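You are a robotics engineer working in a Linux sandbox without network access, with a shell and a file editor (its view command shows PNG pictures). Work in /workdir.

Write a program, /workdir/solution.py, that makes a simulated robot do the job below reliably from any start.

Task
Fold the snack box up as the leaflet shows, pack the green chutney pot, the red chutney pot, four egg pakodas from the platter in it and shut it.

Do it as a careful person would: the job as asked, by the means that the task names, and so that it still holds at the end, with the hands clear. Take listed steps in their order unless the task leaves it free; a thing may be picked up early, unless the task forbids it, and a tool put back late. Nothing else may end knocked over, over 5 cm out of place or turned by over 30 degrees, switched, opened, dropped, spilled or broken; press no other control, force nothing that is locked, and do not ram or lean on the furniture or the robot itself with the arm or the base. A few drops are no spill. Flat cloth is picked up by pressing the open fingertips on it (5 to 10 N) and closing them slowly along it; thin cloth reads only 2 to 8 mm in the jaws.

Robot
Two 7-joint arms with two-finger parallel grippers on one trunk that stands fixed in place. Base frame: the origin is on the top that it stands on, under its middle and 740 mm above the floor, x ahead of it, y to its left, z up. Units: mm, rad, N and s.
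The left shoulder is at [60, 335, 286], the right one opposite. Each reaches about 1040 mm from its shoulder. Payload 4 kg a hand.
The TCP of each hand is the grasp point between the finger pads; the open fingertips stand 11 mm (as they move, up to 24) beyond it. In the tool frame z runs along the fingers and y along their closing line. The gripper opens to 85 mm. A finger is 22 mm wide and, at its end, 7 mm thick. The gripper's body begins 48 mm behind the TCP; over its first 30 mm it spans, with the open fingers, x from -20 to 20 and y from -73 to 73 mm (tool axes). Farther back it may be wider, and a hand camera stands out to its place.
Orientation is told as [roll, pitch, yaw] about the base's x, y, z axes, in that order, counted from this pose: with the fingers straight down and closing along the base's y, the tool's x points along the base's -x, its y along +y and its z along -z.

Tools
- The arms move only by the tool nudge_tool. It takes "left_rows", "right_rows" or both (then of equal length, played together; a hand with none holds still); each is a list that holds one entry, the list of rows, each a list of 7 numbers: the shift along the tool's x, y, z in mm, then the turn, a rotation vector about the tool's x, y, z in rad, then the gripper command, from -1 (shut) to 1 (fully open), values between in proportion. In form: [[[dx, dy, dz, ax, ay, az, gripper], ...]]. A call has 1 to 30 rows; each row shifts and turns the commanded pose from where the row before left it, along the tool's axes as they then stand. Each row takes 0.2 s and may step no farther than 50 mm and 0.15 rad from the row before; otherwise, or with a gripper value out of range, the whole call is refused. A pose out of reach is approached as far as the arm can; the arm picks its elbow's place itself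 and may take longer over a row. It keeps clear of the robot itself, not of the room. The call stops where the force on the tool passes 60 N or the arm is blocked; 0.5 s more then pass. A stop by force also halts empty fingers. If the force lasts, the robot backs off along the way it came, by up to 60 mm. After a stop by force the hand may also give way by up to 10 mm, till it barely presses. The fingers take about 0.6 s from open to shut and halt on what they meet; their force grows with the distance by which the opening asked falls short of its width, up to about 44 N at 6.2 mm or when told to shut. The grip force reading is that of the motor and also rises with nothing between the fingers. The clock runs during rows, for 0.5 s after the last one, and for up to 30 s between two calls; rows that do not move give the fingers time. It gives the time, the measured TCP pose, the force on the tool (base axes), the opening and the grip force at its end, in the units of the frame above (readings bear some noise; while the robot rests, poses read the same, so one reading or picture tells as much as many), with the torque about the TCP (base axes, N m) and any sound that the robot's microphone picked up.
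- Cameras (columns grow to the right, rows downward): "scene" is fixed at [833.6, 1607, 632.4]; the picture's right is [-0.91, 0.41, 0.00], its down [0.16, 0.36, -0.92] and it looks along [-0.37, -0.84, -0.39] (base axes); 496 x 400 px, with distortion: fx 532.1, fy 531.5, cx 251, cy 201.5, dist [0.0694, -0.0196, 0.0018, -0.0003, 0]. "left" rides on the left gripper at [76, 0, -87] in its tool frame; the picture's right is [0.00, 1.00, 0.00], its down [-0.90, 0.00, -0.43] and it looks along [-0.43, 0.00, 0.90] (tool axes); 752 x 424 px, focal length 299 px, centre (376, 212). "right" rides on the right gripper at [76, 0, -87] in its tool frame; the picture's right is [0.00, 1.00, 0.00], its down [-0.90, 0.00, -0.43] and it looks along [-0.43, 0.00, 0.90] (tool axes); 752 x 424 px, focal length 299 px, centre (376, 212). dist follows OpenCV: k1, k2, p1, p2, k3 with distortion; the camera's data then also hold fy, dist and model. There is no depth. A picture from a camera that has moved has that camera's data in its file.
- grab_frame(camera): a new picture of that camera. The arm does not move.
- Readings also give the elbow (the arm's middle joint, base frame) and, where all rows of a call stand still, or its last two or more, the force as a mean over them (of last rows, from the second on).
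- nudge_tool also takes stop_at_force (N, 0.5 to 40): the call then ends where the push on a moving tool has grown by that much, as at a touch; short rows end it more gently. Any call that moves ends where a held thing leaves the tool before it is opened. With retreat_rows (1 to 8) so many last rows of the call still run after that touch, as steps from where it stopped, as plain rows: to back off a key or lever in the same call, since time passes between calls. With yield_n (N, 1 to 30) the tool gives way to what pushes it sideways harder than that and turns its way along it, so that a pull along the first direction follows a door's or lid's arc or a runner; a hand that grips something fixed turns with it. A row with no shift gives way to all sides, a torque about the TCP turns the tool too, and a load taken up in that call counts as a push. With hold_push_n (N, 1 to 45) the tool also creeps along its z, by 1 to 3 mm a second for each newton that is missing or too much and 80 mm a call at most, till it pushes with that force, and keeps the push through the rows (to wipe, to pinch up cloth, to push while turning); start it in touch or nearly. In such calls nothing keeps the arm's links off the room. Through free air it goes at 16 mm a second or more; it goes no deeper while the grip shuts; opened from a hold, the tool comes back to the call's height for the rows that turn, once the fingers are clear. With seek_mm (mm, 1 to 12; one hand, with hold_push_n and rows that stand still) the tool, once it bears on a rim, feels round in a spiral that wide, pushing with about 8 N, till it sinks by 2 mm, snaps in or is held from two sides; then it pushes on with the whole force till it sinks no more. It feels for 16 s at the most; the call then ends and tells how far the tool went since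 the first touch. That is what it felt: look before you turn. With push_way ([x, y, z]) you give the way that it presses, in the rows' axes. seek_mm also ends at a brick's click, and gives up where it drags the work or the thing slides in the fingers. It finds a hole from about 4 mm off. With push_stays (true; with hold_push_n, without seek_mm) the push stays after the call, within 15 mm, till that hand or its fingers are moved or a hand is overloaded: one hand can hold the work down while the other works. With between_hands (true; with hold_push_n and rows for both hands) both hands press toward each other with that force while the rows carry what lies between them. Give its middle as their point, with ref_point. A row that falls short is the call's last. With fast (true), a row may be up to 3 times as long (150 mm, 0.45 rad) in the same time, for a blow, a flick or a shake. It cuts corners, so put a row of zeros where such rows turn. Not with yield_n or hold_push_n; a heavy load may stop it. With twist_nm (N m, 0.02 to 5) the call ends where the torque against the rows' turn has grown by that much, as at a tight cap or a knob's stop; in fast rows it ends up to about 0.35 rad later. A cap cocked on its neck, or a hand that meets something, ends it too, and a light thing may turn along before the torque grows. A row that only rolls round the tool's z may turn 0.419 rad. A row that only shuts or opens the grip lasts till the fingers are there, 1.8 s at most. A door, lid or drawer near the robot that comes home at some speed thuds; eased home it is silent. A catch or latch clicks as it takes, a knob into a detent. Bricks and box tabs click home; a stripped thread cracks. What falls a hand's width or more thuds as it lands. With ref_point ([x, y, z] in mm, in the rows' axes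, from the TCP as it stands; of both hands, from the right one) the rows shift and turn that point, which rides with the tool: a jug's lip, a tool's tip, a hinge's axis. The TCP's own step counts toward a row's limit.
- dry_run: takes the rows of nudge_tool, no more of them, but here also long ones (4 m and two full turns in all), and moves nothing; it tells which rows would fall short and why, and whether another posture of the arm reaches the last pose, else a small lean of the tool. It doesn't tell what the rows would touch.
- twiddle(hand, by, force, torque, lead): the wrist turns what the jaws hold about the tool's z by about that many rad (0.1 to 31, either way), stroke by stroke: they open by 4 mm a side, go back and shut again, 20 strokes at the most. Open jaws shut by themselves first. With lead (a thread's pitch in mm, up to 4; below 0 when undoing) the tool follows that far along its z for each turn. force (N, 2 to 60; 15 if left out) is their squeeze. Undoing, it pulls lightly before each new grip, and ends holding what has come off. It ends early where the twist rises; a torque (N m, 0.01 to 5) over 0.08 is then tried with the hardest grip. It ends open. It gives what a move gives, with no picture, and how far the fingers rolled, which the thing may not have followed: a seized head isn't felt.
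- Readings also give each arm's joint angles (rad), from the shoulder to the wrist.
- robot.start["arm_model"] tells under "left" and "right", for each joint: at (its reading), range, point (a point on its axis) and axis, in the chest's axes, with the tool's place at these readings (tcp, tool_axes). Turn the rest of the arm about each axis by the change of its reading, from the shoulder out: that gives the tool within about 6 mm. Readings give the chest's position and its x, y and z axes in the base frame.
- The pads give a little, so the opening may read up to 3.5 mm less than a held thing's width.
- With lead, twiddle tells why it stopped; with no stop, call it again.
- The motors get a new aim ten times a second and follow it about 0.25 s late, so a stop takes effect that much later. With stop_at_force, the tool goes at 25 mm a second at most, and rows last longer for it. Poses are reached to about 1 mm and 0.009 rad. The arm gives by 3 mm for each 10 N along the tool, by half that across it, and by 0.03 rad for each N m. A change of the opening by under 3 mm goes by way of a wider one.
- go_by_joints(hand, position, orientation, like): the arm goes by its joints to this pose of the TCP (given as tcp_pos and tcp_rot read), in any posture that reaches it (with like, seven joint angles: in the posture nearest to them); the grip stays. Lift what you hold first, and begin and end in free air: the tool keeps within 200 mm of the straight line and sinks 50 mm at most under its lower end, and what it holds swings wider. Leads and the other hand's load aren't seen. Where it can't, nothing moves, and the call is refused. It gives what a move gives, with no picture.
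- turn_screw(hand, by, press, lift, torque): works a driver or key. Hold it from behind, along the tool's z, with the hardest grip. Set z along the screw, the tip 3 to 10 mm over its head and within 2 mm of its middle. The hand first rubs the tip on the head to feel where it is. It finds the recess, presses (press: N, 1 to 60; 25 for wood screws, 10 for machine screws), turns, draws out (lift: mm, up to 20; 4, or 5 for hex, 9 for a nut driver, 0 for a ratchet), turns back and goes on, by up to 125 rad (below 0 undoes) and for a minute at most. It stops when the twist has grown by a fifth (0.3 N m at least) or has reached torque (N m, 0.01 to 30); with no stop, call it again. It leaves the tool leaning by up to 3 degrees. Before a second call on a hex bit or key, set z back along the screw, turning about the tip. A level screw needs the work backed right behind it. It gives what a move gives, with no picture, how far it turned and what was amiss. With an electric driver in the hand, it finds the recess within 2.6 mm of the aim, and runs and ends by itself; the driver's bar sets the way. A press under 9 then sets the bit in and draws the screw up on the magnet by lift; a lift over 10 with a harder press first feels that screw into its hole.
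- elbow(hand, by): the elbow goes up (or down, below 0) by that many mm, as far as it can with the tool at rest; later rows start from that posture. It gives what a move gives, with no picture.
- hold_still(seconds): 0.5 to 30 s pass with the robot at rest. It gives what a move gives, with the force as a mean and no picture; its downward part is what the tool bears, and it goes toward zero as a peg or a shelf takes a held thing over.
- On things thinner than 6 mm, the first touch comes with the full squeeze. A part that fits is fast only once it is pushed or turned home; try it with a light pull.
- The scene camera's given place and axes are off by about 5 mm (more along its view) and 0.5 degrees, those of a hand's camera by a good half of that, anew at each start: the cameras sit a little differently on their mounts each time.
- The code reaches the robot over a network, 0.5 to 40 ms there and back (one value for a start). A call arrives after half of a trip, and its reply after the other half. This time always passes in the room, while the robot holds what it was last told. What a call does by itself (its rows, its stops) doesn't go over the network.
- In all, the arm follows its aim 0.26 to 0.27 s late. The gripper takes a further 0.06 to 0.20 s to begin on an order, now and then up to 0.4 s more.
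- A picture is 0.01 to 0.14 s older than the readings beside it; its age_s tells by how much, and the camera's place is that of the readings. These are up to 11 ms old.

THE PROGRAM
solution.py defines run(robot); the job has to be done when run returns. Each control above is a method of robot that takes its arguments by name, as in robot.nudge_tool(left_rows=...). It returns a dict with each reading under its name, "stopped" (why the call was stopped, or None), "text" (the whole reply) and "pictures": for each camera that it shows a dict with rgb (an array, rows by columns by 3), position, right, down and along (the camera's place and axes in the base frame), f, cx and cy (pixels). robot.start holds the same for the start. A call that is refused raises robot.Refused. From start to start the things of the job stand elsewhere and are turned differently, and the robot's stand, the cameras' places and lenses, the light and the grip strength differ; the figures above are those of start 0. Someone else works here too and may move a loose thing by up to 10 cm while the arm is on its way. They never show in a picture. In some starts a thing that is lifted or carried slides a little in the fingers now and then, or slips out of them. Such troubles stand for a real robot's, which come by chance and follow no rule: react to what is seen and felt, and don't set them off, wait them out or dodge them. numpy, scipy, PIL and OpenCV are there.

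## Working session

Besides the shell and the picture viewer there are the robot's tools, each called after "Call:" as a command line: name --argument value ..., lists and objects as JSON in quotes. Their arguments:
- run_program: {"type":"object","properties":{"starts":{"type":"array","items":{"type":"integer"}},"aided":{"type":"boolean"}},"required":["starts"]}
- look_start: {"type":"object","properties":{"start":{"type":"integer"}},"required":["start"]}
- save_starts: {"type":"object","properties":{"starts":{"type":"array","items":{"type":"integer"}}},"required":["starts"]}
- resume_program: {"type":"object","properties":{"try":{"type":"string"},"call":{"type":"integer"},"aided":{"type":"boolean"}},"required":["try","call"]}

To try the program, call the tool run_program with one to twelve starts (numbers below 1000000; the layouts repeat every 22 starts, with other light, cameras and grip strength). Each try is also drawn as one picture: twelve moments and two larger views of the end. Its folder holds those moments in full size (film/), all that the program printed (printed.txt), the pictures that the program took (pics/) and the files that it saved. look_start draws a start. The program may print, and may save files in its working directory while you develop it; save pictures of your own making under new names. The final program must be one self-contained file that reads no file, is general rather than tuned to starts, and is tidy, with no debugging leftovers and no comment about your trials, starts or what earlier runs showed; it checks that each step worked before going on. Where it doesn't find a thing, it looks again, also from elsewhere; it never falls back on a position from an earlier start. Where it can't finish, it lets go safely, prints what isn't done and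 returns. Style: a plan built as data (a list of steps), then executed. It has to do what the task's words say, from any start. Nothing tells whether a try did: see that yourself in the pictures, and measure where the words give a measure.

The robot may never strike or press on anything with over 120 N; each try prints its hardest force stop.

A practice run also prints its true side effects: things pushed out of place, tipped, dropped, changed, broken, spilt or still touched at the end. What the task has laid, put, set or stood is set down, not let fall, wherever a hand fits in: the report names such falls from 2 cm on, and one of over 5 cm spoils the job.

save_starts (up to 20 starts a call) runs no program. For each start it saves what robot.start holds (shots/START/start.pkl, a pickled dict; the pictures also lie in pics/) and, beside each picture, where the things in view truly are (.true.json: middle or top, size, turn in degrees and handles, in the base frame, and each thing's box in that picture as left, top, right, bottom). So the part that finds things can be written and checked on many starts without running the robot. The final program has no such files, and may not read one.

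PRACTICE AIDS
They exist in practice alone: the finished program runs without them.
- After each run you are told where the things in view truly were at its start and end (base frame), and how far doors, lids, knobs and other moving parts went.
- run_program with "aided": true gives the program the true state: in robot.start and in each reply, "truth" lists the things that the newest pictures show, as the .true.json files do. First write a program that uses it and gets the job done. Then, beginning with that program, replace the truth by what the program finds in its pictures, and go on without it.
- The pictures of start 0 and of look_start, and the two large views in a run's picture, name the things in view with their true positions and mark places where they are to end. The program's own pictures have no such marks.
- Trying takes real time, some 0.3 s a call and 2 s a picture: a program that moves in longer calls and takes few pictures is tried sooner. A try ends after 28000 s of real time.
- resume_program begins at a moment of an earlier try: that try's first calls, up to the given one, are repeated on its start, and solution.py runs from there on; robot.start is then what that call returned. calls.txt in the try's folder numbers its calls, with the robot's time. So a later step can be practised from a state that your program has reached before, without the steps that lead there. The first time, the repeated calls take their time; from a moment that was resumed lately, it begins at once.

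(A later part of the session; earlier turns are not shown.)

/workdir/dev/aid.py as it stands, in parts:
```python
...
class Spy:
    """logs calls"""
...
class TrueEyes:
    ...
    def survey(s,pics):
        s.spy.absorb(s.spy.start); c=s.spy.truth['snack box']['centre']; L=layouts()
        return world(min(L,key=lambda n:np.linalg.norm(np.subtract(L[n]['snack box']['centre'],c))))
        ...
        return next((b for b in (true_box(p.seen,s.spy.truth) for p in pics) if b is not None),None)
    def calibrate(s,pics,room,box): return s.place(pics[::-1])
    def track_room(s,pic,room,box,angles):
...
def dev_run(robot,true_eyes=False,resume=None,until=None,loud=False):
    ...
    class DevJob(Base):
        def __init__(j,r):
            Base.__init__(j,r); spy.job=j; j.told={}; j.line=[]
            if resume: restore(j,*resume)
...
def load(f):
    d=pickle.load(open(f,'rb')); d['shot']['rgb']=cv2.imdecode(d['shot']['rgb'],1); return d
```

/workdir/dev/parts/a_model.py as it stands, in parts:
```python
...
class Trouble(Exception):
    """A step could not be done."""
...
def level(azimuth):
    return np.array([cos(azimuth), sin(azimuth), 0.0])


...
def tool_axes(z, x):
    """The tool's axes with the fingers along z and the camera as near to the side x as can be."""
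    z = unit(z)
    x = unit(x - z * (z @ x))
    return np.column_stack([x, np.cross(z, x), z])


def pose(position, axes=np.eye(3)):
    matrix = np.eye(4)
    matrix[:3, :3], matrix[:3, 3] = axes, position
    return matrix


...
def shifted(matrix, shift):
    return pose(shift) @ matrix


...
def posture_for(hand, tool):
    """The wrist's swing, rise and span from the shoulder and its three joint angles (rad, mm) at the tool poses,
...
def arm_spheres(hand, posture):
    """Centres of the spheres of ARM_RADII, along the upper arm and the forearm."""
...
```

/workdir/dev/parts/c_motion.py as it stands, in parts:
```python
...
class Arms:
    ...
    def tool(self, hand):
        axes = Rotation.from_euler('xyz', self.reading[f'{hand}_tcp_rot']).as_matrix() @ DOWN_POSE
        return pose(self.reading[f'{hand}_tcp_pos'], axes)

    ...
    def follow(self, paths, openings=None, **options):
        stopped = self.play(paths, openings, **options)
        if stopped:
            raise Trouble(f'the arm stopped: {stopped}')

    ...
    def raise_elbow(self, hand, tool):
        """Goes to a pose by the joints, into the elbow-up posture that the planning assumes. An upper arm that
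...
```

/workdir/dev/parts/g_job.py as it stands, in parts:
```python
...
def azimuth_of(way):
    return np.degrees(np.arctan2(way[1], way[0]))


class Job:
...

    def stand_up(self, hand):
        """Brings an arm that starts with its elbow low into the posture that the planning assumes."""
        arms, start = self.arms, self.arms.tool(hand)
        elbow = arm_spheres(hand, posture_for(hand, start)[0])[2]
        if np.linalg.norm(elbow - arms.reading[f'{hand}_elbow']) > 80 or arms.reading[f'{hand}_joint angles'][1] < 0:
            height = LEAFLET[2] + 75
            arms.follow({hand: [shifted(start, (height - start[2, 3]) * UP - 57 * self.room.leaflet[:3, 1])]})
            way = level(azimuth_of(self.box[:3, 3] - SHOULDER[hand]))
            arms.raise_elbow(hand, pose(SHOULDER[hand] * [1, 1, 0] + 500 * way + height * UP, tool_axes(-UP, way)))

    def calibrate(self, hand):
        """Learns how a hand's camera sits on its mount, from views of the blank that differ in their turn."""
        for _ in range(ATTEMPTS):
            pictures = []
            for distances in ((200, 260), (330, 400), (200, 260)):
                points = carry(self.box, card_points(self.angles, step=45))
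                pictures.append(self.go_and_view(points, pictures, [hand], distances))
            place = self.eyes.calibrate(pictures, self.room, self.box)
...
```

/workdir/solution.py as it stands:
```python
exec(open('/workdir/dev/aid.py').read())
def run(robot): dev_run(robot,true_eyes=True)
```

Call:
run_program --starts '[13,4,3]' --aided true

```text
start 13: the program ran to its end; ended at 3 s after 4 calls; force stops 0; side effects: none; picture: runs/060_start13/film.png
truly, at the start (base frame, mm): snack box middle [234.0, 454.0, 2.0], turned 109.0 degrees; green chutney pot middle [474.0, 651.0, 26.0], turned 65.0 degrees; snack box inside top [232.0, 453.0, 3.0], turned 109.0 degrees; red chutney pot middle [507.0, 721.0, 26.0], turned 65.0 degrees; egg pakoda middle [549.0, 615.0, 25.0], turned 25.0 degrees; egg pakoda middle [583.0, 685.0, 25.0], turned 95.0 degrees; egg pakoda middle [652.0, 653.0, 25.0], turned -45.0 degrees; egg pakoda middle [618.0, 582.0, 25.0], turned -115.0 degrees; platter middle [561.0, 653.0, 6.0], turned 65.0 degrees; snack box inner wall middle [402.0, 512.0, 2.0], turned to -0.0 degrees (shut 90.0, open 0.0); snack box wall top middle [374.0, 502.0, 2.0], turned to -0.0 degrees (shut 90.0, open 0.0); snack box front wall middle [346.0, 492.0, 2.0], turned to -0.0 degrees (shut 90.0, open 0.0); snack box right front ear middle [308.0, 599.0, 2.0], turned to -0.0 degrees (shut 90.0, open 0.0); snack box left front ear middle [382.0, 385.0, 2.0], turned to -0.0 degrees (shut 90.0, open 0.0); snack box right side middle [197.0, 561.0, 2.0], turned to 0.0 degrees (shut 90.0, open 0.0); snack box left side middle [271.0, 347.0, 2.0], turned to -0.0 degrees (shut 90.0, open 0.0)
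truly, at the end (base frame, mm): snack box middle [234.0, 454.0, 2.0], turned 109.0 degrees; green chutney pot middle [474.0, 651.0, 26.0], turned 65.0 degrees; snack box inside top [232.0, 453.0, 3.0], turned 109.0 degrees; red chutney pot middle [507.0, 721.0, 26.0], turned 65.0 degrees; egg pakoda middle [549.0, 615.0, 25.0], turned 25.0 degrees; egg pakoda middle [583.0, 685.0, 25.0], turned 95.0 degrees; egg pakoda middle [652.0, 653.0, 25.0], turned -45.0 degrees; egg pakoda middle [618.0, 582.0, 25.0], turned -115.0 degrees; platter middle [561.0, 653.0, 6.0], turned 65.0 degrees; snack box inner wall middle [402.0, 512.0, 2.0], turned to -0.0 degrees (shut 90.0, open 0.0); snack box wall top middle [374.0, 502.0, 2.0], turned to -0.0 degrees (shut 90.0, open 0.0); snack box front wall middle [346.0, 492.0, 2.0], turned to -0.0 degrees (shut 90.0, open 0.0); snack box right front ear middle [308.0, 599.0, 2.0], turned to -0.0 degrees (shut 90.0, open 0.0); snack box left front ear middle [382.0, 385.0, 2.0], turned to -0.0 degrees (shut 90.0, open 0.0); snack box right side middle [197.0, 561.0, 2.0], turned to 0.0 degrees (shut 90.0, open 0.0); snack box left side middle [271.0, 347.0, 2.0], turned to -0.0 degrees (shut 90.0, open 0.0)
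truly, parts that move: snack box inner wall turns from 90 (shut) to 0 (open) degrees: -0 at the start, -0 to -0 on the way, -0 at the end; snack box wall top turns from 90 (shut) to 0 (open) degrees: -0 at the start, -0 to -0 on the way, -0 at the end; snack box front wall turns from 90 (shut) to 0 (open) degrees: -0 at the start, -0 to -0 on the way, -0 at the end; snack box right front ear turns from 90 (shut) to 0 (open) degrees: -0 at the start, -0 to -0 on the way, -0 at the end; snack box left front ear turns from 90 (shut) to 0 (open) degrees: -0 at the start, -0 to -0 on the way, -0 at the end; snack box right side turns from 90 (shut) to 0 (open) degrees: 0 at the start, 0 to 0 on the way, 0 at the end; snack box left side turns from 90 (shut) to 0 (open) degrees: -0 at the start, -0 to -0 on the way, -0 at the end
Stopped, since it found no way there; nothing moved. Not done: raise the left wall; raise the right wall; turn the left front ear in; turn the right front ear in; crease the inner wall; raise the front wall; roll the inner wall down till its tabs click; turn the left back ear in; turn the right back ear in; crease the left wing; crease the right wing; crease the lid's flap; raise the back wall; pack the green chutney pot; pack the red chutney pot; pack egg pakoda 1 of 4; pack egg pakoda 2 of 4; pack egg pakoda 3 of 4; pack egg pakoda 4 of 4; shut the lid with its flaps inside
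 [t3, 3s]

start 4: the program crashed; ended at 17 s after 7 calls; force stops 0; side effects: none; picture: runs/060_start4/film.png
truly, at the start (base frame, mm): snack box middle [162.0, -58.0, 2.0], turned 170.0 degrees; green chutney pot middle [326.0, 332.0, 26.0], turned -70.0 degrees; snack box inside top [161.0, -60.0, 3.0], turned 170.0 degrees; red chutney pot middle [353.0, 259.0, 26.0], turned -70.0 degrees; egg pakoda middle [274.0, 230.0, 25.0], turned -40.0 degrees; egg pakoda middle [176.0, 278.0, 25.0], turned 110.0 degrees; egg pakoda middle [202.0, 204.0, 25.0], turned 180.0 degrees; egg pakoda middle [247.0, 304.0, 25.0], turned -110.0 degrees; snack box leaflet middle [448.0, -194.0, 133.0], turned -100.0 degrees; snack box left front ear middle [293.0, 38.0, 2.0], turned to -0.0 degrees (shut 90.0, open 0.0); snack box left side middle [273.0, -77.0, 2.0], turned to 0.0 degrees (shut 90.0, open 0.0); snack box front wall middle [182.0, 59.0, 2.0], turned to -0.0 degrees (shut 90.0, open 0.0); snack box wall top middle [187.0, 88.0, 2.0], turned to -0.0 degrees (shut 90.0, open 0.0); snack box inner wall middle [192.0, 117.0, 2.0], turned to -0.0 degrees (shut 90.0, open 0.0); snack box left back ear middle [253.0, -193.0, 2.0], turned to 0.0 degrees (shut 90.0, open 0.0); platter middle [266.0, 269.0, 6.0], turned -70.0 degrees
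truly, at the end (base frame, mm): snack box middle [162.0, -58.0, 2.0], turned 170.0 degrees; green chutney pot middle [326.0, 332.0, 26.0], turned -70.0 degrees; snack box inside top [161.0, -60.0, 3.0], turned 170.0 degrees; red chutney pot middle [353.0, 259.0, 26.0], turned -70.0 degrees; egg pakoda middle [274.0, 230.0, 25.0], turned -40.0 degrees; egg pakoda middle [176.0, 278.0, 25.0], turned 110.0 degrees; egg pakoda middle [202.0, 204.0, 25.0], turned 180.0 degrees; egg pakoda middle [247.0, 304.0, 25.0], turned -110.0 degrees; snack box right side middle [50.0, -38.0, 2.0], turned to 0.0 degrees (shut 90.0, open 0.0); snack box front wall middle [182.0, 59.0, 2.0], turned to -0.0 degrees (shut 90.0, open 0.0); snack box back wall middle [141.0, -174.0, 2.0], turned to -0.0 degrees (shut 90.0, open 0.0); snack box left side middle [273.0, -77.0, 2.0], turned to 0.0 degrees (shut 90.0, open 0.0); snack box wall top middle [187.0, 88.0, 2.0], turned to -0.0 degrees (shut 90.0, open 0.0); snack box right front ear middle [71.0, 77.0, 2.0], turned to -0.0 degrees (shut 90.0, open 0.0); snack box right back ear middle [30.0, -154.0, 2.0], turned to 0.0 degrees (shut 90.0, open 0.0); snack box left front ear middle [293.0, 38.0, 2.0], turned to -0.0 degrees (shut 90.0, open 0.0)
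truly, parts that move: snack box left front ear turns from 90 (shut) to 0 (open) degrees: -0 at the start, -0 to -0 on the way, -0 at the end; snack box left side turns from 90 (shut) to 0 (open) degrees: 0 at the start, 0 to 0 on the way, 0 at the end; snack box front wall turns from 90 (shut) to 0 (open) degrees: -0 at the start, -0 to -0 on the way, -0 at the end; snack box wall top turns from 90 (shut) to 0 (open) degrees: -0 at the start, -0 to -0 on the way, -0 at the end; snack box inner wall turns from 90 (shut) to 0 (open) degrees: -0 at the start, -0 to -0 on the way, -0 at the end; snack box left back ear turns from 90 (shut) to 0 (open) degrees: 0 at the start, 0 to 0 on the way, 0 at the end; snack box right front ear turns from 90 (shut) to 0 (open) degrees: -0 at the start, -0 to -0 on the way, -0 at the end; snack box right side turns from 90 (shut) to 0 (open) degrees: 0 at the start, 0 to 0 on the way, 0 at the end
@7 cal:  [t17, 25s]
Traceback (most recent call last):
  File "solution.py", line 2, in run
    def run(robot): dev_run(robot,true_eyes=True)
                    ~~~~~~~^^^^^^^^^^^^^^^^^^^^^^
  File "<string>", line 107, in dev_run
  File "/tmp/built_1000.py", line 1685, in run
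    job.work()
    ~~~~~~~~^^
  File "/tmp/built_1000.py", line 1666, in work
    self.calibrate(hand)
    ~~~~~~~~~~~~~~^^^^^^
  File "<string>", line 102, in calibrate
  File "<string>", line 98, in report
  File "<string>", line 78, in keep
AttributeError: 'DevJob' object has no attribute 'robot'. Did you mean: 'room'?

start 3: the program ran to its end; ended at 3 s after 4 calls; force stops 0; side effects: none; picture: runs/060_start3/film.png
truly, at the start (base frame, mm): snack box middle [247.0, 432.0, 2.0], turned 161.0 degrees; green chutney pot middle [433.0, 700.0, 26.0], turned 19.0 degrees; snack box inside top [247.0, 430.0, 3.0], turned 161.0 degrees; red chutney pot middle [506.0, 726.0, 26.0], turned 19.0 degrees; egg pakoda middle [534.0, 647.0, 25.0], turned 49.0 degrees; egg pakoda middle [461.0, 621.0, 25.0], turned -21.0 degrees; egg pakoda middle [560.0, 576.0, 25.0], turned -91.0 degrees; egg pakoda middle [486.0, 550.0, 25.0], turned -161.0 degrees; platter middle [496.0, 640.0, 6.0], turned 19.0 degrees; snack box inner wall middle [306.0, 600.0, 2.0], turned to 0.0 degrees (shut 90.0, open 0.0); snack box left front ear middle [393.0, 506.0, 2.0], turned to -0.0 degrees (shut 90.0, open 0.0); snack box wall top middle [296.0, 572.0, 2.0], turned to -0.0 degrees (shut 90.0, open 0.0); snack box front wall middle [286.0, 544.0, 2.0], turned to -0.0 degrees (shut 90.0, open 0.0); snack box leaflet middle [353.0, 54.0, 133.0], turned -139.0 degrees; snack box right front ear middle [179.0, 580.0, 2.0], turned to -0.0 degrees (shut 90.0, open 0.0); snack box left side middle [354.0, 395.0, 2.0], turned to 0.0 degrees (shut 90.0, open 0.0)
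truly, at the end (base frame, mm): snack box middle [247.0, 432.0, 2.0], turned 161.0 degrees; green chutney pot middle [433.0, 700.0, 26.0], turned 19.0 degrees; snack box inside top [247.0, 430.0, 3.0], turned 161.0 degrees; red chutney pot middle [506.0, 726.0, 26.0], turned 19.0 degrees; egg pakoda middle [534.0, 647.0, 25.0], turned 49.0 degrees; egg pakoda middle [461.0, 621.0, 25.0], turned -21.0 degrees; egg pakoda middle [560.0, 576.0, 25.0], turned -91.0 degrees; egg pakoda middle [486.0, 550.0, 25.0], turned -161.0 degrees; platter middle [496.0, 640.0, 6.0], turned 19.0 degrees; snack box inner wall middle [306.0, 600.0, 2.0], turned to 0.0 degrees (shut 90.0, open 0.0); snack box left front ear middle [393.0, 506.0, 2.0], turned to -0.0 degrees (shut 90.0, open 0.0); snack box wall top middle [296.0, 572.0, 2.0], turned to -0.0 degrees (shut 90.0, open 0.0); snack box front wall middle [286.0, 544.0, 2.0], turned to -0.0 degrees (shut 90.0, open 0.0); snack box right front ear middle [179.0, 580.0, 2.0], turned to -0.0 degrees (shut 90.0, open 0.0); snack box left side middle [354.0, 395.0, 2.0], turned to 0.0 degrees (shut 90.0, open 0.0); snack box leaflet middle [353.0, 54.0, 133.0], turned -139.0 degrees
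truly, parts that move: snack box inner wall turns from 90 (shut) to 0 (open) degrees: 0 at the start, 0 to 0 on the way, 0 at the end; snack box left front ear turns from 90 (shut) to 0 (open) degrees: -0 at the start, -0 to -0 on the way, -0 at the end; snack box wall top turns from 90 (shut) to 0 (open) degrees: -0 at the start, -0 to -0 on the way, -0 at the end; snack box front wall turns from 90 (shut) to 0 (open) degrees: -0 at the start, -0 to -0 on the way, -0 at the end; snack box right front ear turns from 90 (shut) to 0 (open) degrees: -0 at the start, -0 to -0 on the way, -0 at the end; snack box left side turns from 90 (shut) to 0 (open) degrees: 0 at the start, 0 to 0 on the way, 0 at the end
Stopped, since it found no way there; nothing moved. Not done: raise the left wall; raise the right wall; turn the left front ear in; turn the right front ear in; crease the inner wall; raise the front wall; roll the inner wall down till its tabs click; turn the left back ear in; turn the right back ear in; crease the left wing; crease the right wing; crease the lid's flap; raise the back wall; pack the green chutney pot; pack the red chutney pot; pack egg pakoda 1 of 4; pack egg pakoda 2 of 4; pack egg pakoda 3 of 4; pack egg pakoda 4 of 4; shut the lid with its flaps inside
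 [t3, 4s]
```

```bash
cd /workdir && cat runs/060_start13/log.txt runs/060_start13/calls.txt runs/060_start3/log.txt; head -8 runs/020_start8/calls.txt; head -12 runs/020_start8/printed.txt; cat runs/060_start4/log.txt; cat runs/020_start8/solution.py | head -30; python - <<'EOF'
import pickle,numpy as np
for n in (3,8,13):
    s=pickle.load(open(f'/workdir/shots/{n}/start.pkl','rb')); print(n,s['left_tcp_pos'],s['left_elbow'],s['right_tcp_pos'],s['right_joint angles'])
EOF
```

```text
#1 t1 nudg3 | R -134,-668,331 F0,-0,-0 w85 g0 de325 
#2 t2 nudg1 | L 273,41,242 F0,-1,0 w85 g0 de62 
#3 t3 nudg1 | R -134,-667,345 F1,0,0 w85 g0 de76 
1 1.2 s nudge_tool
2 2.0 s nudge_tool
3 2.7 s nudge_tool
#1 t1 nudg3 | R -582,-286,327 F-1,1,0 w85 g0 de249 
#2 t2 nudg1 | L 251,-94,281 F-1,-0,1 w85 g0 de38 
#3 t3 nudg1 | R -582,-287,342 F-0,0,-1 w85 g0 de118 
1 7.5 s go_by_joints
2 8.7 s nudge_tool
3 19.0 s go_by_joints
4 19.0 s grab_frame
5 22.5 s nudge_tool
6 24.8 s nudge_tool
7 31.3 s nudge_tool
8 32.0 s nudge_tool
#1 t8 | L 242,137,232 F1,0,0 w85 de4 
#2 t9 | R -176,-589,319 F1,0,0 w85 de116 
#3 t19 | R -162,-195,319 F-0,0,-1 w85 de60 
>>  #4 moved -0.1,0.3,-0.4 tilt 0 {} [22s]
>> left wall #11 moved 1.8,3.5,0.5 tilt 0 {'left back ear': -23, 'left wall': 79, 'left front ear': -23} [58s]
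#12 t36 | L 25,47,9 F-1,0,0 w50 de3 stopped in row 2 (left hand): the held thing left the tool; the commanded pose is now the measured o
>> right wall #21 moved 0.8,-2.7,-0.3 tilt 0 {'right front ear': -36, 'right wall': 82, 'right back ear': -36} [91s]
#22 t52 | R -2,-21,10 F0,0,-0 w50 de4 stopped in row 3 (right hand): the held thing left the tool; the commanded pose is now the measured 
>> left front ear #29 moved 0.1,-0.0,-0.1 tilt 0 {'left front ear': 78} [117s]
>> right front ear #33 moved -0.1,-0.1,-0.0 tilt 0 {'right front ear': 76} [132s]
>> inner #40 moved -0.7,-0.3,0.1 tilt 0 {'inner wall': 81, 'wall top': 2} [155s]
#41 t85 | R -26,-26,10 F1,1,-1 w50 de92 stopped in row 3 (right hand): the held thing left the tool; the commanded pose is now the measured 
#1 t7 nudg30 | L 208,25,227 F0,-1,0 w85 g0 de63 
#2 t10 nudg14 | L -55,-67,157 F-0,0,0 w85 g0 de164 
#4 t14 nudg16 | L -73,64,297 F-0,1,0 w85 g0 de42 
#6 t17 nudg8 | L -0,10,158 F-0,-1,0 w85 g0 de64 
@7 cal:  t17 [25s]
exec(open('/workdir/dev/aid.py').read())
def run(robot):
    j,spy=start_job(robot,8)
    home(j); peek(j,'scene'); spy.quiet=True
    for w in('left wall','right wall'):
        p=j.perform(fold_stroke(w,j.angles,163,'floor',(-54,-27,0,27,54))); peek(j,p.hand,w)
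    for w in('left front ear','right front ear'):
        p=j.perform(ear_stroke(w,j.angles,152)); peek(j,p.hand,w)
    p=j.perform(fold_stroke('inner wall',j.angles,165,'floor',(-20,0,20))); peek(j,p.hand,'inner')
    spy.quiet=False
    p=j.perform(front_wall_stroke(j.angles)); peek(j,p.hand,'front'); peek(j,'scene')
3 [417.7, 639.1, 276.4] [217.1, 412.3, 667.9] [364.2, -257.5, 244.4] [-1.801, -0.531, -1.473, 1.96, -0.553, 1.285, -2.627]
8 [439.3, 611.2, 243.2] [230.4, 404.8, 664.2] [364.1, -257.8, 244.3] [-1.808, -0.585, -1.424, 1.96, -0.599, 1.325, -2.566]
13 [478.1, 581.0, 237.3] [261.1, 381.5, 652.7] [363.8, -257.8, 244.2] [-1.131, -0.445, -0.857, 2.386, -0.866, 0.771, -2.335]
```

```bash
cd /workdir && sed -i 's/Base.__init__(j,r); spy.job=j;/Base.__init__(j,r); j.robot=r; spy.job=j;/' dev/aid.py && cat > solution.py <<'EOF'
exec(open('/workdir/dev/aid.py').read())
def run(robot):
    global Eyes; Eyes=TrueEyes
    spy=Spy(robot); j=Job(spy); spy.job=j; j.survey(); a=j.arms; h='right'; start=a.tool(h)
    a.follow({h:[shifted(start,(340-start[2,3])*UP-57*j.room.leaflet[:3,1])]}); print(np.round(a.reading['right_joint angles'],2).tolist())
    out=[]
    for az,r,z in [(75,500,330),(75,500,400),(90,500,340),(75,420,340),(75,580,340),(60,500,340),(60,500,400),(90,420,400),(45,500,400)]:
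        try:
            t=time.time(); a.raise_elbow(h,pose(SHOULDER[h]*[1,1,0]+r*level(az)+z*UP,tool_axes(-UP,level(az)))); print(az,r,z,'ok',np.round(a.reading['right_joint angles'],2).tolist(),a.reading['right_elbow'],a.reading['clock']); break
        except robot.Refused as e: print(az,r,z,e,round(time.time()-t))
    spy.grab_frame(camera='scene')
EOF
```

```text
(no output)
```

Call:
run_program --starts '[13,3]' --aided true

```text
start 13: the program ran to its end; ended at 11 s after 3 calls; force stops 0; side effects: none; picture: runs/061_start13/film.png
truly, at the start (base frame, mm): snack box middle [234.0, 454.0, 2.0], turned 109.0 degrees; green chutney pot middle [474.0, 651.0, 26.0], turned 65.0 degrees; snack box inside top [232.0, 453.0, 3.0], turned 109.0 degrees; red chutney pot middle [507.0, 721.0, 26.0], turned 65.0 degrees; egg pakoda middle [549.0, 615.0, 25.0], turned 25.0 degrees; egg pakoda middle [583.0, 685.0, 25.0], turned 95.0 degrees; egg pakoda middle [652.0, 653.0, 25.0], turned -45.0 degrees; egg pakoda middle [618.0, 582.0, 25.0], turned -115.0 degrees; platter middle [561.0, 653.0, 6.0], turned 65.0 degrees; snack box inner wall middle [402.0, 512.0, 2.0], turned to -0.0 degrees (shut 90.0, open 0.0); snack box wall top middle [374.0, 502.0, 2.0], turned to -0.0 degrees (shut 90.0, open 0.0); snack box front wall middle [346.0, 492.0, 2.0], turned to -0.0 degrees (shut 90.0, open 0.0); snack box right front ear middle [308.0, 599.0, 2.0], turned to -0.0 degrees (shut 90.0, open 0.0); snack box left front ear middle [382.0, 385.0, 2.0], turned to -0.0 degrees (shut 90.0, open 0.0); snack box right side middle [197.0, 561.0, 2.0], turned to 0.0 degrees (shut 90.0, open 0.0); snack box left side middle [271.0, 347.0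, 2.0], turned to -0.0 degrees (shut 90.0, open 0.0)
truly, at the end (base frame, mm): snack box middle [234.0, 454.0, 2.0], turned 109.0 degrees; green chutney pot middle [474.0, 651.0, 26.0], turned 65.0 degrees; snack box inside top [232.0, 453.0, 3.0], turned 109.0 degrees; red chutney pot middle [507.0, 721.0, 26.0], turned 65.0 degrees; egg pakoda middle [549.0, 615.0, 25.0], turned 25.0 degrees; egg pakoda middle [583.0, 685.0, 25.0], turned 95.0 degrees; egg pakoda middle [652.0, 653.0, 25.0], turned -45.0 degrees; egg pakoda middle [618.0, 582.0, 25.0], turned -115.0 degrees; platter middle [561.0, 653.0, 6.0], turned 65.0 degrees; snack box inner wall middle [402.0, 512.0, 2.0], turned to -0.0 degrees (shut 90.0, open 0.0); snack box wall top middle [374.0, 502.0, 2.0], turned to -0.0 degrees (shut 90.0, open 0.0); snack box front wall middle [346.0, 492.0, 2.0], turned to -0.0 degrees (shut 90.0, open 0.0); snack box right front ear middle [308.0, 599.0, 2.0], turned to -0.0 degrees (shut 90.0, open 0.0); snack box left front ear middle [382.0, 385.0, 2.0], turned to -0.0 degrees (shut 90.0, open 0.0); snack box leaflet middle [437.0, 116.0, 133.0], turned -123.0 degrees; snack box left back ear middle [159.0, 309.0, 2.0], turned to 0.0 degrees (shut 90.0, open 0.0)
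truly, parts that move: snack box inner wall turns from 90 (shut) to 0 (open) degrees: -0 at the start, -0 to -0 on the way, -0 at the end; snack box wall top turns from 90 (shut) to 0 (open) degrees: -0 at the start, -0 to -0 on the way, -0 at the end; snack box front wall turns from 90 (shut) to 0 (open) degrees: -0 at the start, -0 to -0 on the way, -0 at the end; snack box right front ear turns from 90 (shut) to 0 (open) degrees: -0 at the start, -0 to -0 on the way, -0 at the end; snack box left front ear turns from 90 (shut) to 0 (open) degrees: -0 at the start, -0 to -0 on the way, -0 at the end; snack box right side turns from 90 (shut) to 0 (open) degrees: 0 at the start, 0 to 0 on the way, 0 at the end; snack box left side turns from 90 (shut) to 0 (open) degrees: -0 at the start, -0 to -0 on the way, -0 at the end; snack box left back ear turns from 90 (shut) to 0 (open) degrees: 0 at the start, 0 to 0 on the way, 0 at the end
[-0.98, -0.71, -0.55, 2.17, -0.71, 1.25, -2.56]
75 500 330 ok [-1.26, -0.78, -1.71, 1.16, -0.78, 1.77, 0.61] [-42.2, -47.1, 580.9] 11.1

start 3: the program ran to its end; ended at 12 s after 3 calls; force stops 0; side effects: none; picture: runs/061_start3/film.png
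truly, at the start (base frame, mm): snack box middle [247.0, 432.0, 2.0], turned 161.0 degrees; green chutney pot middle [433.0, 700.0, 26.0], turned 19.0 degrees; snack box inside top [247.0, 430.0, 3.0], turned 161.0 degrees; red chutney pot middle [506.0, 726.0, 26.0], turned 19.0 degrees; egg pakoda middle [534.0, 647.0, 25.0], turned 49.0 degrees; egg pakoda middle [461.0, 621.0, 25.0], turned -21.0 degrees; egg pakoda middle [560.0, 576.0, 25.0], turned -91.0 degrees; egg pakoda middle [486.0, 550.0, 25.0], turned -161.0 degrees; platter middle [496.0, 640.0, 6.0], turned 19.0 degrees; snack box inner wall middle [306.0, 600.0, 2.0], turned to 0.0 degrees (shut 90.0, open 0.0); snack box left front ear middle [393.0, 506.0, 2.0], turned to -0.0 degrees (shut 90.0, open 0.0); snack box wall top middle [296.0, 572.0, 2.0], turned to -0.0 degrees (shut 90.0, open 0.0); snack box front wall middle [286.0, 544.0, 2.0], turned to -0.0 degrees (shut 90.0, open 0.0); snack box leaflet middle [353.0, 54.0, 133.0], turned -139.0 degrees; snack box right front ear middle [179.0, 580.0, 2.0], turned to -0.0 degrees (shut 90.0, open 0.0); snack box left side middle [354.0, 395.0, 2.0], turned to 0.0 degrees (shut 90.0, open 0.0)
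truly, at the end (base frame, mm): snack box middle [247.0, 432.0, 2.0], turned 161.0 degrees; green chutney pot middle [433.0, 700.0, 26.0], turned 19.0 degrees; snack box inside top [247.0, 430.0, 3.0], turned 161.0 degrees; red chutney pot middle [506.0, 726.0, 26.0], turned 19.0 degrees; egg pakoda middle [534.0, 647.0, 25.0], turned 49.0 degrees; egg pakoda middle [461.0, 621.0, 25.0], turned -21.0 degrees; egg pakoda middle [560.0, 576.0, 25.0], turned -91.0 degrees; egg pakoda middle [486.0, 550.0, 25.0], turned -161.0 degrees; platter middle [496.0, 640.0, 6.0], turned 19.0 degrees; snack box inner wall middle [306.0, 600.0, 2.0], turned to 0.0 degrees (shut 90.0, open 0.0); snack box left front ear middle [393.0, 506.0, 2.0], turned to -0.0 degrees (shut 90.0, open 0.0); snack box wall top middle [296.0, 572.0, 2.0], turned to -0.0 degrees (shut 90.0, open 0.0); snack box leaflet middle [353.0, 54.0, 133.0], turned -139.0 degrees; snack box front wall middle [286.0, 544.0, 2.0], turned to -0.0 degrees (shut 90.0, open 0.0); snack box lid middle [172.0, 213.0, 2.0], turned to 0.0 degrees (shut 90.0, open 0.0); snack box lid flap middle [136.0, 111.0, 2.0], turned to 0.0 degrees (shut 90.0, open 0.0)
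truly, parts that move: snack box inner wall turns from 90 (shut) to 0 (open) degrees: 0 at the start, 0 to 0 on the way, 0 at the end; snack box left front ear turns from 90 (shut) to 0 (open) degrees: -0 at the start, -0 to -0 on the way, -0 at the end; snack box wall top turns from 90 (shut) to 0 (open) degrees: -0 at the start, -0 to -0 on the way, -0 at the end; snack box front wall turns from 90 (shut) to 0 (open) degrees: -0 at the start, -0 to -0 on the way, -0 at the end; snack box right front ear turns from 90 (shut) to 0 (open) degrees: -0 at the start, -0 to -0 on the way, -0 at the end; snack box left side turns from 90 (shut) to 0 (open) degrees: 0 at the start, 0 to 0 on the way, 0 at the end; snack box lid turns from 90 (shut) to 0 (open) degrees: 0 at the start, 0 to 0 on the way, 0 at the end; snack box lid flap turns from 90 (shut) to 0 (open) degrees: 0 at the start, 0 to 0 on the way, 0 at the end
[-1.49, -0.57, -1.15, 1.78, -0.52, 1.6, -2.76]
75 500 330 ok [-1.26, -0.78, -1.7, 1.16, -0.79, 1.78, 0.62] [-44.7, -47.1, 583.0] 11.6
```

```bash
cd /workdir && python - <<'EOF'
p='dev/parts/g_job.py'
s=open(p).read()
i=s.index('    def stand_up'); j=s.index('    def calibrate')
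s=s[:i]+'''    def stand_up(self, hand):
        """Brings an arm that starts folded up at the side over to the work, in the posture the planning assumes."""
        arms, start = self.arms, self.arms.tool(hand)
        elbow = arm_spheres(hand, posture_for(hand, start)[0])[2]
        if np.linalg.norm(elbow - arms.reading[f'{hand}_elbow']) < 80 and arms.reading[f'{hand}_joint angles'][1] > 0:
            return
        height = LEAFLET[2] + 70
        arms.follow({hand: [shifted(start, (height - start[2, 3]) * UP - 57 * self.room.leaflet[:3, 1])]})
        azimuth = azimuth_of(self.box[:3, 3] - SHOULDER[hand])
        for rise, reach, short in product((0, 50), (500, 570), (5, 12, 22)):
            way = level(azimuth + np.sign(SHOULDER[hand][1]) * short)
            spot = SHOULDER[hand] * [1, 1, 0] + reach * way + (height + rise) * UP
            with suppress(arms.robot.Refused):
                return arms.raise_elbow(hand, pose(spot, tool_axes(-UP, way)))
        raise Trouble(f'the {hand} arm finds no way to the work')

'''+s[j:]
open(p,'w').write(s)
EOF
cat > solution.py <<'EOF'
exec(open('/workdir/dev/aid.py').read())
def run(robot): dev_run(robot,true_eyes=True)
EOF
```

```text
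(no output)
```

Call:
run_program --starts '[13,4,3]' --aided true

```text
start 13: the program ran to its end; ended at 480 s after 212 calls; force stops 1, the hardest at 60 N; side effects: none; picture: runs/062_start13/film.png
truly, at the start (base frame, mm): snack box middle [234.0, 454.0, 2.0], turned 109.0 degrees; green chutney pot middle [474.0, 651.0, 26.0], turned 65.0 degrees; snack box inside top [232.0, 453.0, 3.0], turned 109.0 degrees; red chutney pot middle [507.0, 721.0, 26.0], turned 65.0 degrees; egg pakoda middle [549.0, 615.0, 25.0], turned 25.0 degrees; egg pakoda middle [583.0, 685.0, 25.0], turned 95.0 degrees; egg pakoda middle [652.0, 653.0, 25.0], turned -45.0 degrees; egg pakoda middle [618.0, 582.0, 25.0], turned -115.0 degrees; platter middle [561.0, 653.0, 6.0], turned 65.0 degrees; snack box inner wall middle [402.0, 512.0, 2.0], turned to -0.0 degrees (shut 90.0, open 0.0); snack box wall top middle [374.0, 502.0, 2.0], turned to -0.0 degrees (shut 90.0, open 0.0); snack box front wall middle [346.0, 492.0, 2.0], turned to -0.0 degrees (shut 90.0, open 0.0); snack box right front ear middle [308.0, 599.0, 2.0], turned to -0.0 degrees (shut 90.0, open 0.0); snack box left front ear middle [382.0, 385.0, 2.0], turned to -0.0 degrees (shut 90.0, open 0.0); snack box right side middle [197.0, 561.0, 2.0], turned to 0.0 degrees (shut 90.0, open 0.0); snack box left side middle [271.0, 347.0, 2.0], turned to -0.0 degrees (shut 90.0, open 0.0)
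truly, at the end (base frame, mm): snack box middle [250.0, 222.0, 2.0], turned -22.0 degrees; green chutney pot middle [474.0, 651.0, 26.0], turned 65.0 degrees; snack box inside top [250.0, 224.0, 3.0], turned -22.0 degrees; red chutney pot middle [507.0, 721.0, 26.0], turned 65.0 degrees; egg pakoda middle [549.0, 615.0, 25.0], turned 25.0 degrees; egg pakoda middle [583.0, 685.0, 25.0], turned 95.0 degrees; egg pakoda middle [652.0, 653.0, 25.0], turned -45.0 degrees; egg pakoda middle [618.0, 582.0, 25.0], turned -115.0 degrees; snack box right side middle [330.0, 189.0, 28.0], turned to 89.1 degrees (shut 90.0, open 0.0); snack box leaflet middle [437.0, 116.0, 133.0], turned -123.0 degrees; snack box right back ear middle [339.0, 286.0, 28.0], turned to 80.2 degrees (shut 90.0, open 0.0); snack box wall top middle [216.0, 140.0, 55.0], turned to 89.4 degrees (shut 90.0, open 0.0); snack box inner wall middle [217.0, 144.0, 28.0], turned to 89.8 degrees (shut 90.0, open 0.0); snack box front wall middle [215.0, 137.0, 28.0], turned to 89.5 degrees (shut 90.0, open 0.0); snack box back wall middle [295.0, 331.0, 2.0], turned to 0.0 degrees (shut 90.0, open 0.0); snack box left side middle [169.0, 255.0, 28.0], turned to 89.3 degrees (shut 90.0, open 0.0)
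truly, parts that move: snack box inner wall turns from 90 (shut) to 0 (open) degrees: -0 at the start, -0.1 to 150.3 on the way, 89.8 at the end; snack box wall top turns from 90 (shut) to 0 (open) degrees: -0 at the start, -0.5 to 90.5 on the way, 89.4 at the end; snack box front wall turns from 90 (shut) to 0 (open) degrees: -0 at the start, -0 to 91.5 on the way, 89.5 at the end; snack box right front ear turns from 90 (shut) to 0 (open) degrees: -0 at the start, -78.9 to 142.4 on the way, 89.6 at the end; snack box left front ear turns from 90 (shut) to 0 (open) degrees: -0 at the start, -78.9 to 142.6 on the way, 89.6 at the end; snack box right side turns from 90 (shut) to 0 (open) degrees: 0 at the start, 0 to 161.6 on the way, 89.1 at the end; snack box left side turns from 90 (shut) to 0 (open) degrees: -0 at the start, -0 to 161.2 on the way, 89.3 at the end; snack box back wall turns from 90 (shut) to 0 (open) degrees: -0 at the start, -0.4 to 0.4 on the way, 0 at the end
#30 t72 nudg1 | L 1,56,5 F-2,1,7 w51 g1 de79 | R 2,-61,26 F-1,-2,4 w0 g17 de3 stopped in row 1 (left hand): the force on the tool passed its limit at 60 N (the readings are from after the  stops so far: 1, the hardest at 60 N
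raise the left wall: the arm stopped: stopped in row 1 (left hand): the force on the tool passed its limit at 60 N (the readings are from after the stop); the commanded pose is now the measured one
raise the front wall: the front wall stands at 0 degrees
move the box: the fingers have missed the wall
move the box: the fingers have missed the wall
move the box: the fingers have missed the wall
move the box: the fingers have missed the wall
move the box: the fingers have missed the wall
Stopped, since too many attempts have failed. Not done: turn the left back ear in; crease the left wing; crease the right wing; crease the lid's flap; raise the back wall; pack the green chutney pot; pack the red chutney pot; pack egg pakoda 1 of 4; pack egg pakoda 2 of 4; pack egg pakoda 3 of 4; pack egg pakoda 4 of 4; shut the lid with its flaps inside
@8 cal:  | @14 cal:  | @22 move 280,427,19:  | @35 recover: lfe-12/0 lw76 lbe-12/0 | @50 rw: rfe-45 rw96 rbe-45 | @66 lw: lfe-45 lw96 lbe-45 | @80 rfe: rfe82 rw88 | @95 lfe: lfe81 lw89 | @107 iw: iw76 | @126 recover: fw51 lw86/89 | @126 fw:  | @146 fw: iw90/95 wt90/85 fw90 rfe90 lfe90 lw89 | @156 move 249,222,-112:  | @170 rbe: rbe80 | @179 recover:  | @188 recover:  | @197 recover:  | @206 recover:  [t480, 1061s]

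start 4: the program ran to its end; ended at 417 s after 230 calls; force stops 0; side effects: none; picture: runs/062_start4/film.png
truly, at the start (base frame, mm): snack box middle [162.0, -58.0, 2.0], turned 170.0 degrees; green chutney pot middle [326.0, 332.0, 26.0], turned -70.0 degrees; snack box inside top [161.0, -60.0, 3.0], turned 170.0 degrees; red chutney pot middle [353.0, 259.0, 26.0], turned -70.0 degrees; egg pakoda middle [274.0, 230.0, 25.0], turned -40.0 degrees; egg pakoda middle [176.0, 278.0, 25.0], turned 110.0 degrees; egg pakoda middle [202.0, 204.0, 25.0], turned 180.0 degrees; egg pakoda middle [247.0, 304.0, 25.0], turned -110.0 degrees; snack box leaflet middle [448.0, -194.0, 133.0], turned -100.0 degrees; snack box left front ear middle [293.0, 38.0, 2.0], turned to -0.0 degrees (shut 90.0, open 0.0); snack box left side middle [273.0, -77.0, 2.0], turned to 0.0 degrees (shut 90.0, open 0.0); snack box front wall middle [182.0, 59.0, 2.0], turned to -0.0 degrees (shut 90.0, open 0.0); snack box wall top middle [187.0, 88.0, 2.0], turned to -0.0 degrees (shut 90.0, open 0.0); snack box inner wall middle [192.0, 117.0, 2.0], turned to -0.0 degrees (shut 90.0, open 0.0); snack box left back ear middle [253.0, -193.0, 2.0], turned to 0.0 degrees (shut 90.0, open 0.0); platter middle [266.0, 269.0, 6.0], turned -70.0 degrees
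truly, at the end (base frame, mm): snack box middle [280.0, 37.0, 2.0], turned 158.0 degrees; green chutney pot middle [326.0, 332.0, 26.0], turned -70.0 degrees; snack box inside top [279.0, 35.0, 3.0], turned 158.0 degrees; red chutney pot middle [353.0, 259.0, 26.0], turned -70.0 degrees; egg pakoda middle [274.0, 230.0, 25.0], turned -40.0 degrees; egg pakoda middle [176.0, 278.0, 25.0], turned 110.0 degrees; egg pakoda middle [202.0, 204.0, 25.0], turned 180.0 degrees; egg pakoda middle [247.0, 304.0, 25.0], turned -110.0 degrees; snack box wall top middle [314.0, 118.0, 55.0], turned to 78.0 degrees (shut 90.0, open 0.0); snack box inner wall middle [312.0, 115.0, 30.0], turned to 101.1 degrees (shut 90.0, open 0.0); snack box left side middle [361.0, 3.0, 28.0], turned to 88.8 degrees (shut 90.0, open 0.0); snack box front wall middle [315.0, 121.0, 28.0], turned to 89.6 degrees (shut 90.0, open 0.0); snack box left front ear middle [367.0, 96.0, 29.0], turned to 89.6 degrees (shut 90.0, open 0.0); snack box back wall middle [235.0, -73.0, 2.0], turned to -0.1 degrees (shut 90.0, open 0.0); snack box right side middle [200.0, 70.0, 28.0], turned to 88.8 degrees (shut 90.0, open 0.0); snack box right back ear middle [139.0, -23.0, 28.0], turned to -44.6 degrees (shut 90.0, open 0.0)
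truly, parts that move: snack box left front ear turns from 90 (shut) to 0 (open) degrees: -0 at the start, -78.9 to 142.2 on the way, 89.6 at the end; snack box left side turns from 90 (shut) to 0 (open) degrees: 0 at the start, 0 to 161.5 on the way, 88.8 at the end; snack box front wall turns from 90 (shut) to 0 (open) degrees: -0 at the start, -0 to 90.8 on the way, 89.6 at the end; snack box wall top turns from 90 (shut) to 0 (open) degrees: -0 at the start, -0.1 to 82.6 on the way, 78 at the end; snack box inner wall turns from 90 (shut) to 0 (open) degrees: -0 at the start, -0 to 146.2 on the way, 101.1 at the end; snack box left back ear turns from 90 (shut) to 0 (open) degrees: 0 at the start, -78.8 to 0.3 on the way, -41.8 at the end; snack box right front ear turns from 90 (shut) to 0 (open) degrees: -0 at the start, -78.9 to 142.4 on the way, 89.6 at the end; snack box right side turns from 90 (shut) to 0 (open) degrees: 0 at the start, 0 to 161.4 on the way, 88.8 at the end
roll the inner wall down till its tabs click: the front wall stands at 52 degrees
turn the right back ear in: the holding hand finds nothing to press on
turn the right back ear in: the holding hand finds nothing to press on
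turn the right back ear in: the holding hand finds nothing to press on
turn the right back ear in: the holding hand finds nothing to press on
turn the right back ear in: the holding hand finds nothing to press on
Stopped, since too many attempts have failed. Not done: turn the left back ear in; turn the right back ear in; crease the left wing; crease the right wing; crease the lid's flap; raise the back wall; pack the green chutney pot; pack the red chutney pot; pack egg pakoda 1 of 4; pack egg pakoda 2 of 4; pack egg pakoda 3 of 4; pack egg pakoda 4 of 4; shut the lid with its flaps inside
@7 cal:  | @13 cal:  | @22 move 179,-120,73:  | @38 lw: lfe-45 lw96 lbe-45 | @47 move 215,-141,80: lw90/96 | @63 rw: rw96 rfe-45 | @77 lfe: lfe82 rbe-45 | @91 rfe: rw87 rfe85 | @104 iw: wt7/0 iw74 | @120 fw: fw51 | @152 recover: wt45/85 | @177 fw: fw90 wt80/85 iw100/95 rfe90 | @186 move 280,37,67: lfe90 | @197 recover:  | @206 recover:  | @215 recover:  | @224 recover:  [t417, 922s]

start 3: the program ran to its end; ended at 1030 s after 569 calls; force stops 1, the hardest at 60 N; side effects: none; picture: runs/062_start3/film.png
truly, at the start (base frame, mm): snack box middle [247.0, 432.0, 2.0], turned 161.0 degrees; green chutney pot middle [433.0, 700.0, 26.0], turned 19.0 degrees; snack box inside top [247.0, 430.0, 3.0], turned 161.0 degrees; red chutney pot middle [506.0, 726.0, 26.0], turned 19.0 degrees; egg pakoda middle [534.0, 647.0, 25.0], turned 49.0 degrees; egg pakoda middle [461.0, 621.0, 25.0], turned -21.0 degrees; egg pakoda middle [560.0, 576.0, 25.0], turned -91.0 degrees; egg pakoda middle [486.0, 550.0, 25.0], turned -161.0 degrees; platter middle [496.0, 640.0, 6.0], turned 19.0 degrees; snack box inner wall middle [306.0, 600.0, 2.0], turned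 to 0.0 degrees (shut 90.0, open 0.0); snack box left front ear middle [393.0, 506.0, 2.0], turned to -0.0 degrees (shut 90.0, open 0.0); snack box wall top middle [296.0, 572.0, 2.0], turned to -0.0 degrees (shut 90.0, open 0.0); snack box front wall middle [286.0, 544.0, 2.0], turned to -0.0 degrees (shut 90.0, open 0.0); snack box leaflet middle [353.0, 54.0, 133.0], turned -139.0 degrees; snack box right front ear middle [179.0, 580.0, 2.0], turned to -0.0 degrees (shut 90.0, open 0.0); snack box left side middle [354.0, 395.0, 2.0], turned to 0.0 degrees (shut 90.0, open 0.0)
truly, at the end (base frame, mm): snack box middle [265.0, 536.0, 2.0], turned 23.0 degrees; green chutney pot middle [208.0, 574.0, 17.0], turned -47.0 degrees; snack box inside top [264.0, 538.0, 3.0], turned 23.0 degrees; red chutney pot middle [274.0, 595.0, 17.0], turned -116.0 degrees; egg pakoda middle [235.0, 518.0, 16.0], turned -19.0 degrees; egg pakoda middle [295.0, 549.0, 16.0], turned -96.0 degrees; egg pakoda middle [249.0, 480.0, 16.0], turned -157.0 degrees; egg pakoda middle [317.0, 502.0, 16.0], turned 121.0 degrees; snack box lid flap middle [295.0, 466.0, 145.0], turned to -5.4 degrees (shut 90.0, open 0.0); snack box lid middle [257.0, 554.0, 94.0], turned to 68.2 degrees (shut 90.0, open 0.0); snack box left lid wing middle [186.0, 510.0, 77.0], turned to 87.5 degrees (shut 90.0, open 0.0); snack box wall top middle [300.0, 455.0, 55.0], turned to 78.2 degrees (shut 90.0, open 0.0); snack box right lid wing middle [338.0, 575.0, 77.0], turned to 89.1 degrees (shut 90.0, open 0.0); snack box leaflet middle [357.0, 45.0, 133.0], turned -141.0 degrees; snack box inner wall middle [298.0, 458.0, 30.0], turned to 100.8 degrees (shut 90.0, open 0.0); snack box front wall middle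 [301.0, 452.0, 28.0], turned to 89.6 degrees (shut 90.0, open 0.0)
truly, parts that move: snack box inner wall turns from 90 (shut) to 0 (open) degrees: 0 at the start, 0 to 151.3 on the way, 100.8 at the end; snack box left front ear turns from 90 (shut) to 0 (open) degrees: -0 at the start, -78.6 to 148.6 on the way, 89.6 at the end; snack box wall top turns from 90 (shut) to 0 (open) degrees: -0 at the start, -0 to 92.1 on the way, 78.2 at the end; snack box front wall turns from 90 (shut) to 0 (open) degrees: -0 at the start, -0 to 94.7 on the way, 89.6 at the end; snack box right front ear turns from 90 (shut) to 0 (open) degrees: -0 at the start, -78.4 to 148.2 on the way, 89.9 at the end; snack box left side turns from 90 (shut) to 0 (open) degrees: 0 at the start, 0 to 161 on the way, 89.3 at the end; snack box left lid wing turns from 90 (shut) to 0 (open) degrees: 0 at the start, 0 to 144.1 on the way, 87.5 at the end; snack box lid turns from 90 (shut) to 0 (open) degrees: 0 at the start, -1.2 to 92.2 on the way, 68.2 at the end
raise the left wall: the left wall stands at 9 degrees
raise the front wall: the front wall stands at 0 degrees
roll the inner wall down till its tabs click: the front wall stands at 55 degrees
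roll the inner wall down till its tabs click: the front wall stands at 55 degrees
turn the right back ear in: the right back ear stands at -44 degrees
turn the left back ear in: the left back ear stands at -44 degrees
#348 t659 nudg1 | L -323,1,45 F-2,-1,1 w0 g32 de27 | R -204,2,6 F1,-1,5 w50 g1 de84 stopped in row 1 (left hand): the force on the tool passed its limit at 60 N (the readings are from after the  stops so far: 1, the hardest at 60 N
crease the lid's flap: the arm stopped: stopped in row 1 (left hand): the force on the tool passed its limit at 60 N (the readings are from after the stop); the commanded pose is now the measured one
shut the lid with its flaps inside: the lid stands at 69 degrees
shut the lid with its flaps inside: the lid stands at 70 degrees
shut the lid with its flaps inside: the lid stands at 66 degrees
shut the lid with its flaps inside: the lid stands at 67 degrees
shut the lid with its flaps inside: the lid stands at 68 degrees
Stopped, since too many attempts have failed. Not done: shut the lid with its flaps inside
@8 cal:  | @14 cal:  | @22 move 285,368,54:  | @41 recover: lw9 | @49 move 264,374,51:  | @64 lw: lfe-44 lw95 lbe-44 | @73 move 363,331,26: lw90/95 | @90 rw: rfe-44 rbe-44 rw95 | @104 rfe: rfe80 rw89 | @118 lfe: lfe80 | @134 iw: iw81 | @155 recover: wt7/0 | @169 fw: fw54 rfe88/80 lw84/89 rw83/89 | @202 recover: lfe88 wt40/85 lw89 rw89 | @227 recover: iw89/95 wt90/85 | @255 fw: fw90 | @264 move 446,372,-14:  | @283 recover: rbe80 | @283 rbe:  | @302 recover: lbe80 | @302 lbe:  | @311 move 507,348,-15:  | @325 lwg: lwg85 | @341 rwg: rwg90 | @353 recover:  | @368 lf: lf46 | @382 bw: wt80/85 bw28 lf56/46 | @396 p: iw99/95 | @410 p:  | @424 p:  | @439 p:  | @453 p:  | @468 p:  | @477 move 296,453,-56: lf50/46 | @496 recover: l68 lf-5/90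 | @515 recover:  | @534 recover:  | @553 recover:  [t1030, 2380s]
```

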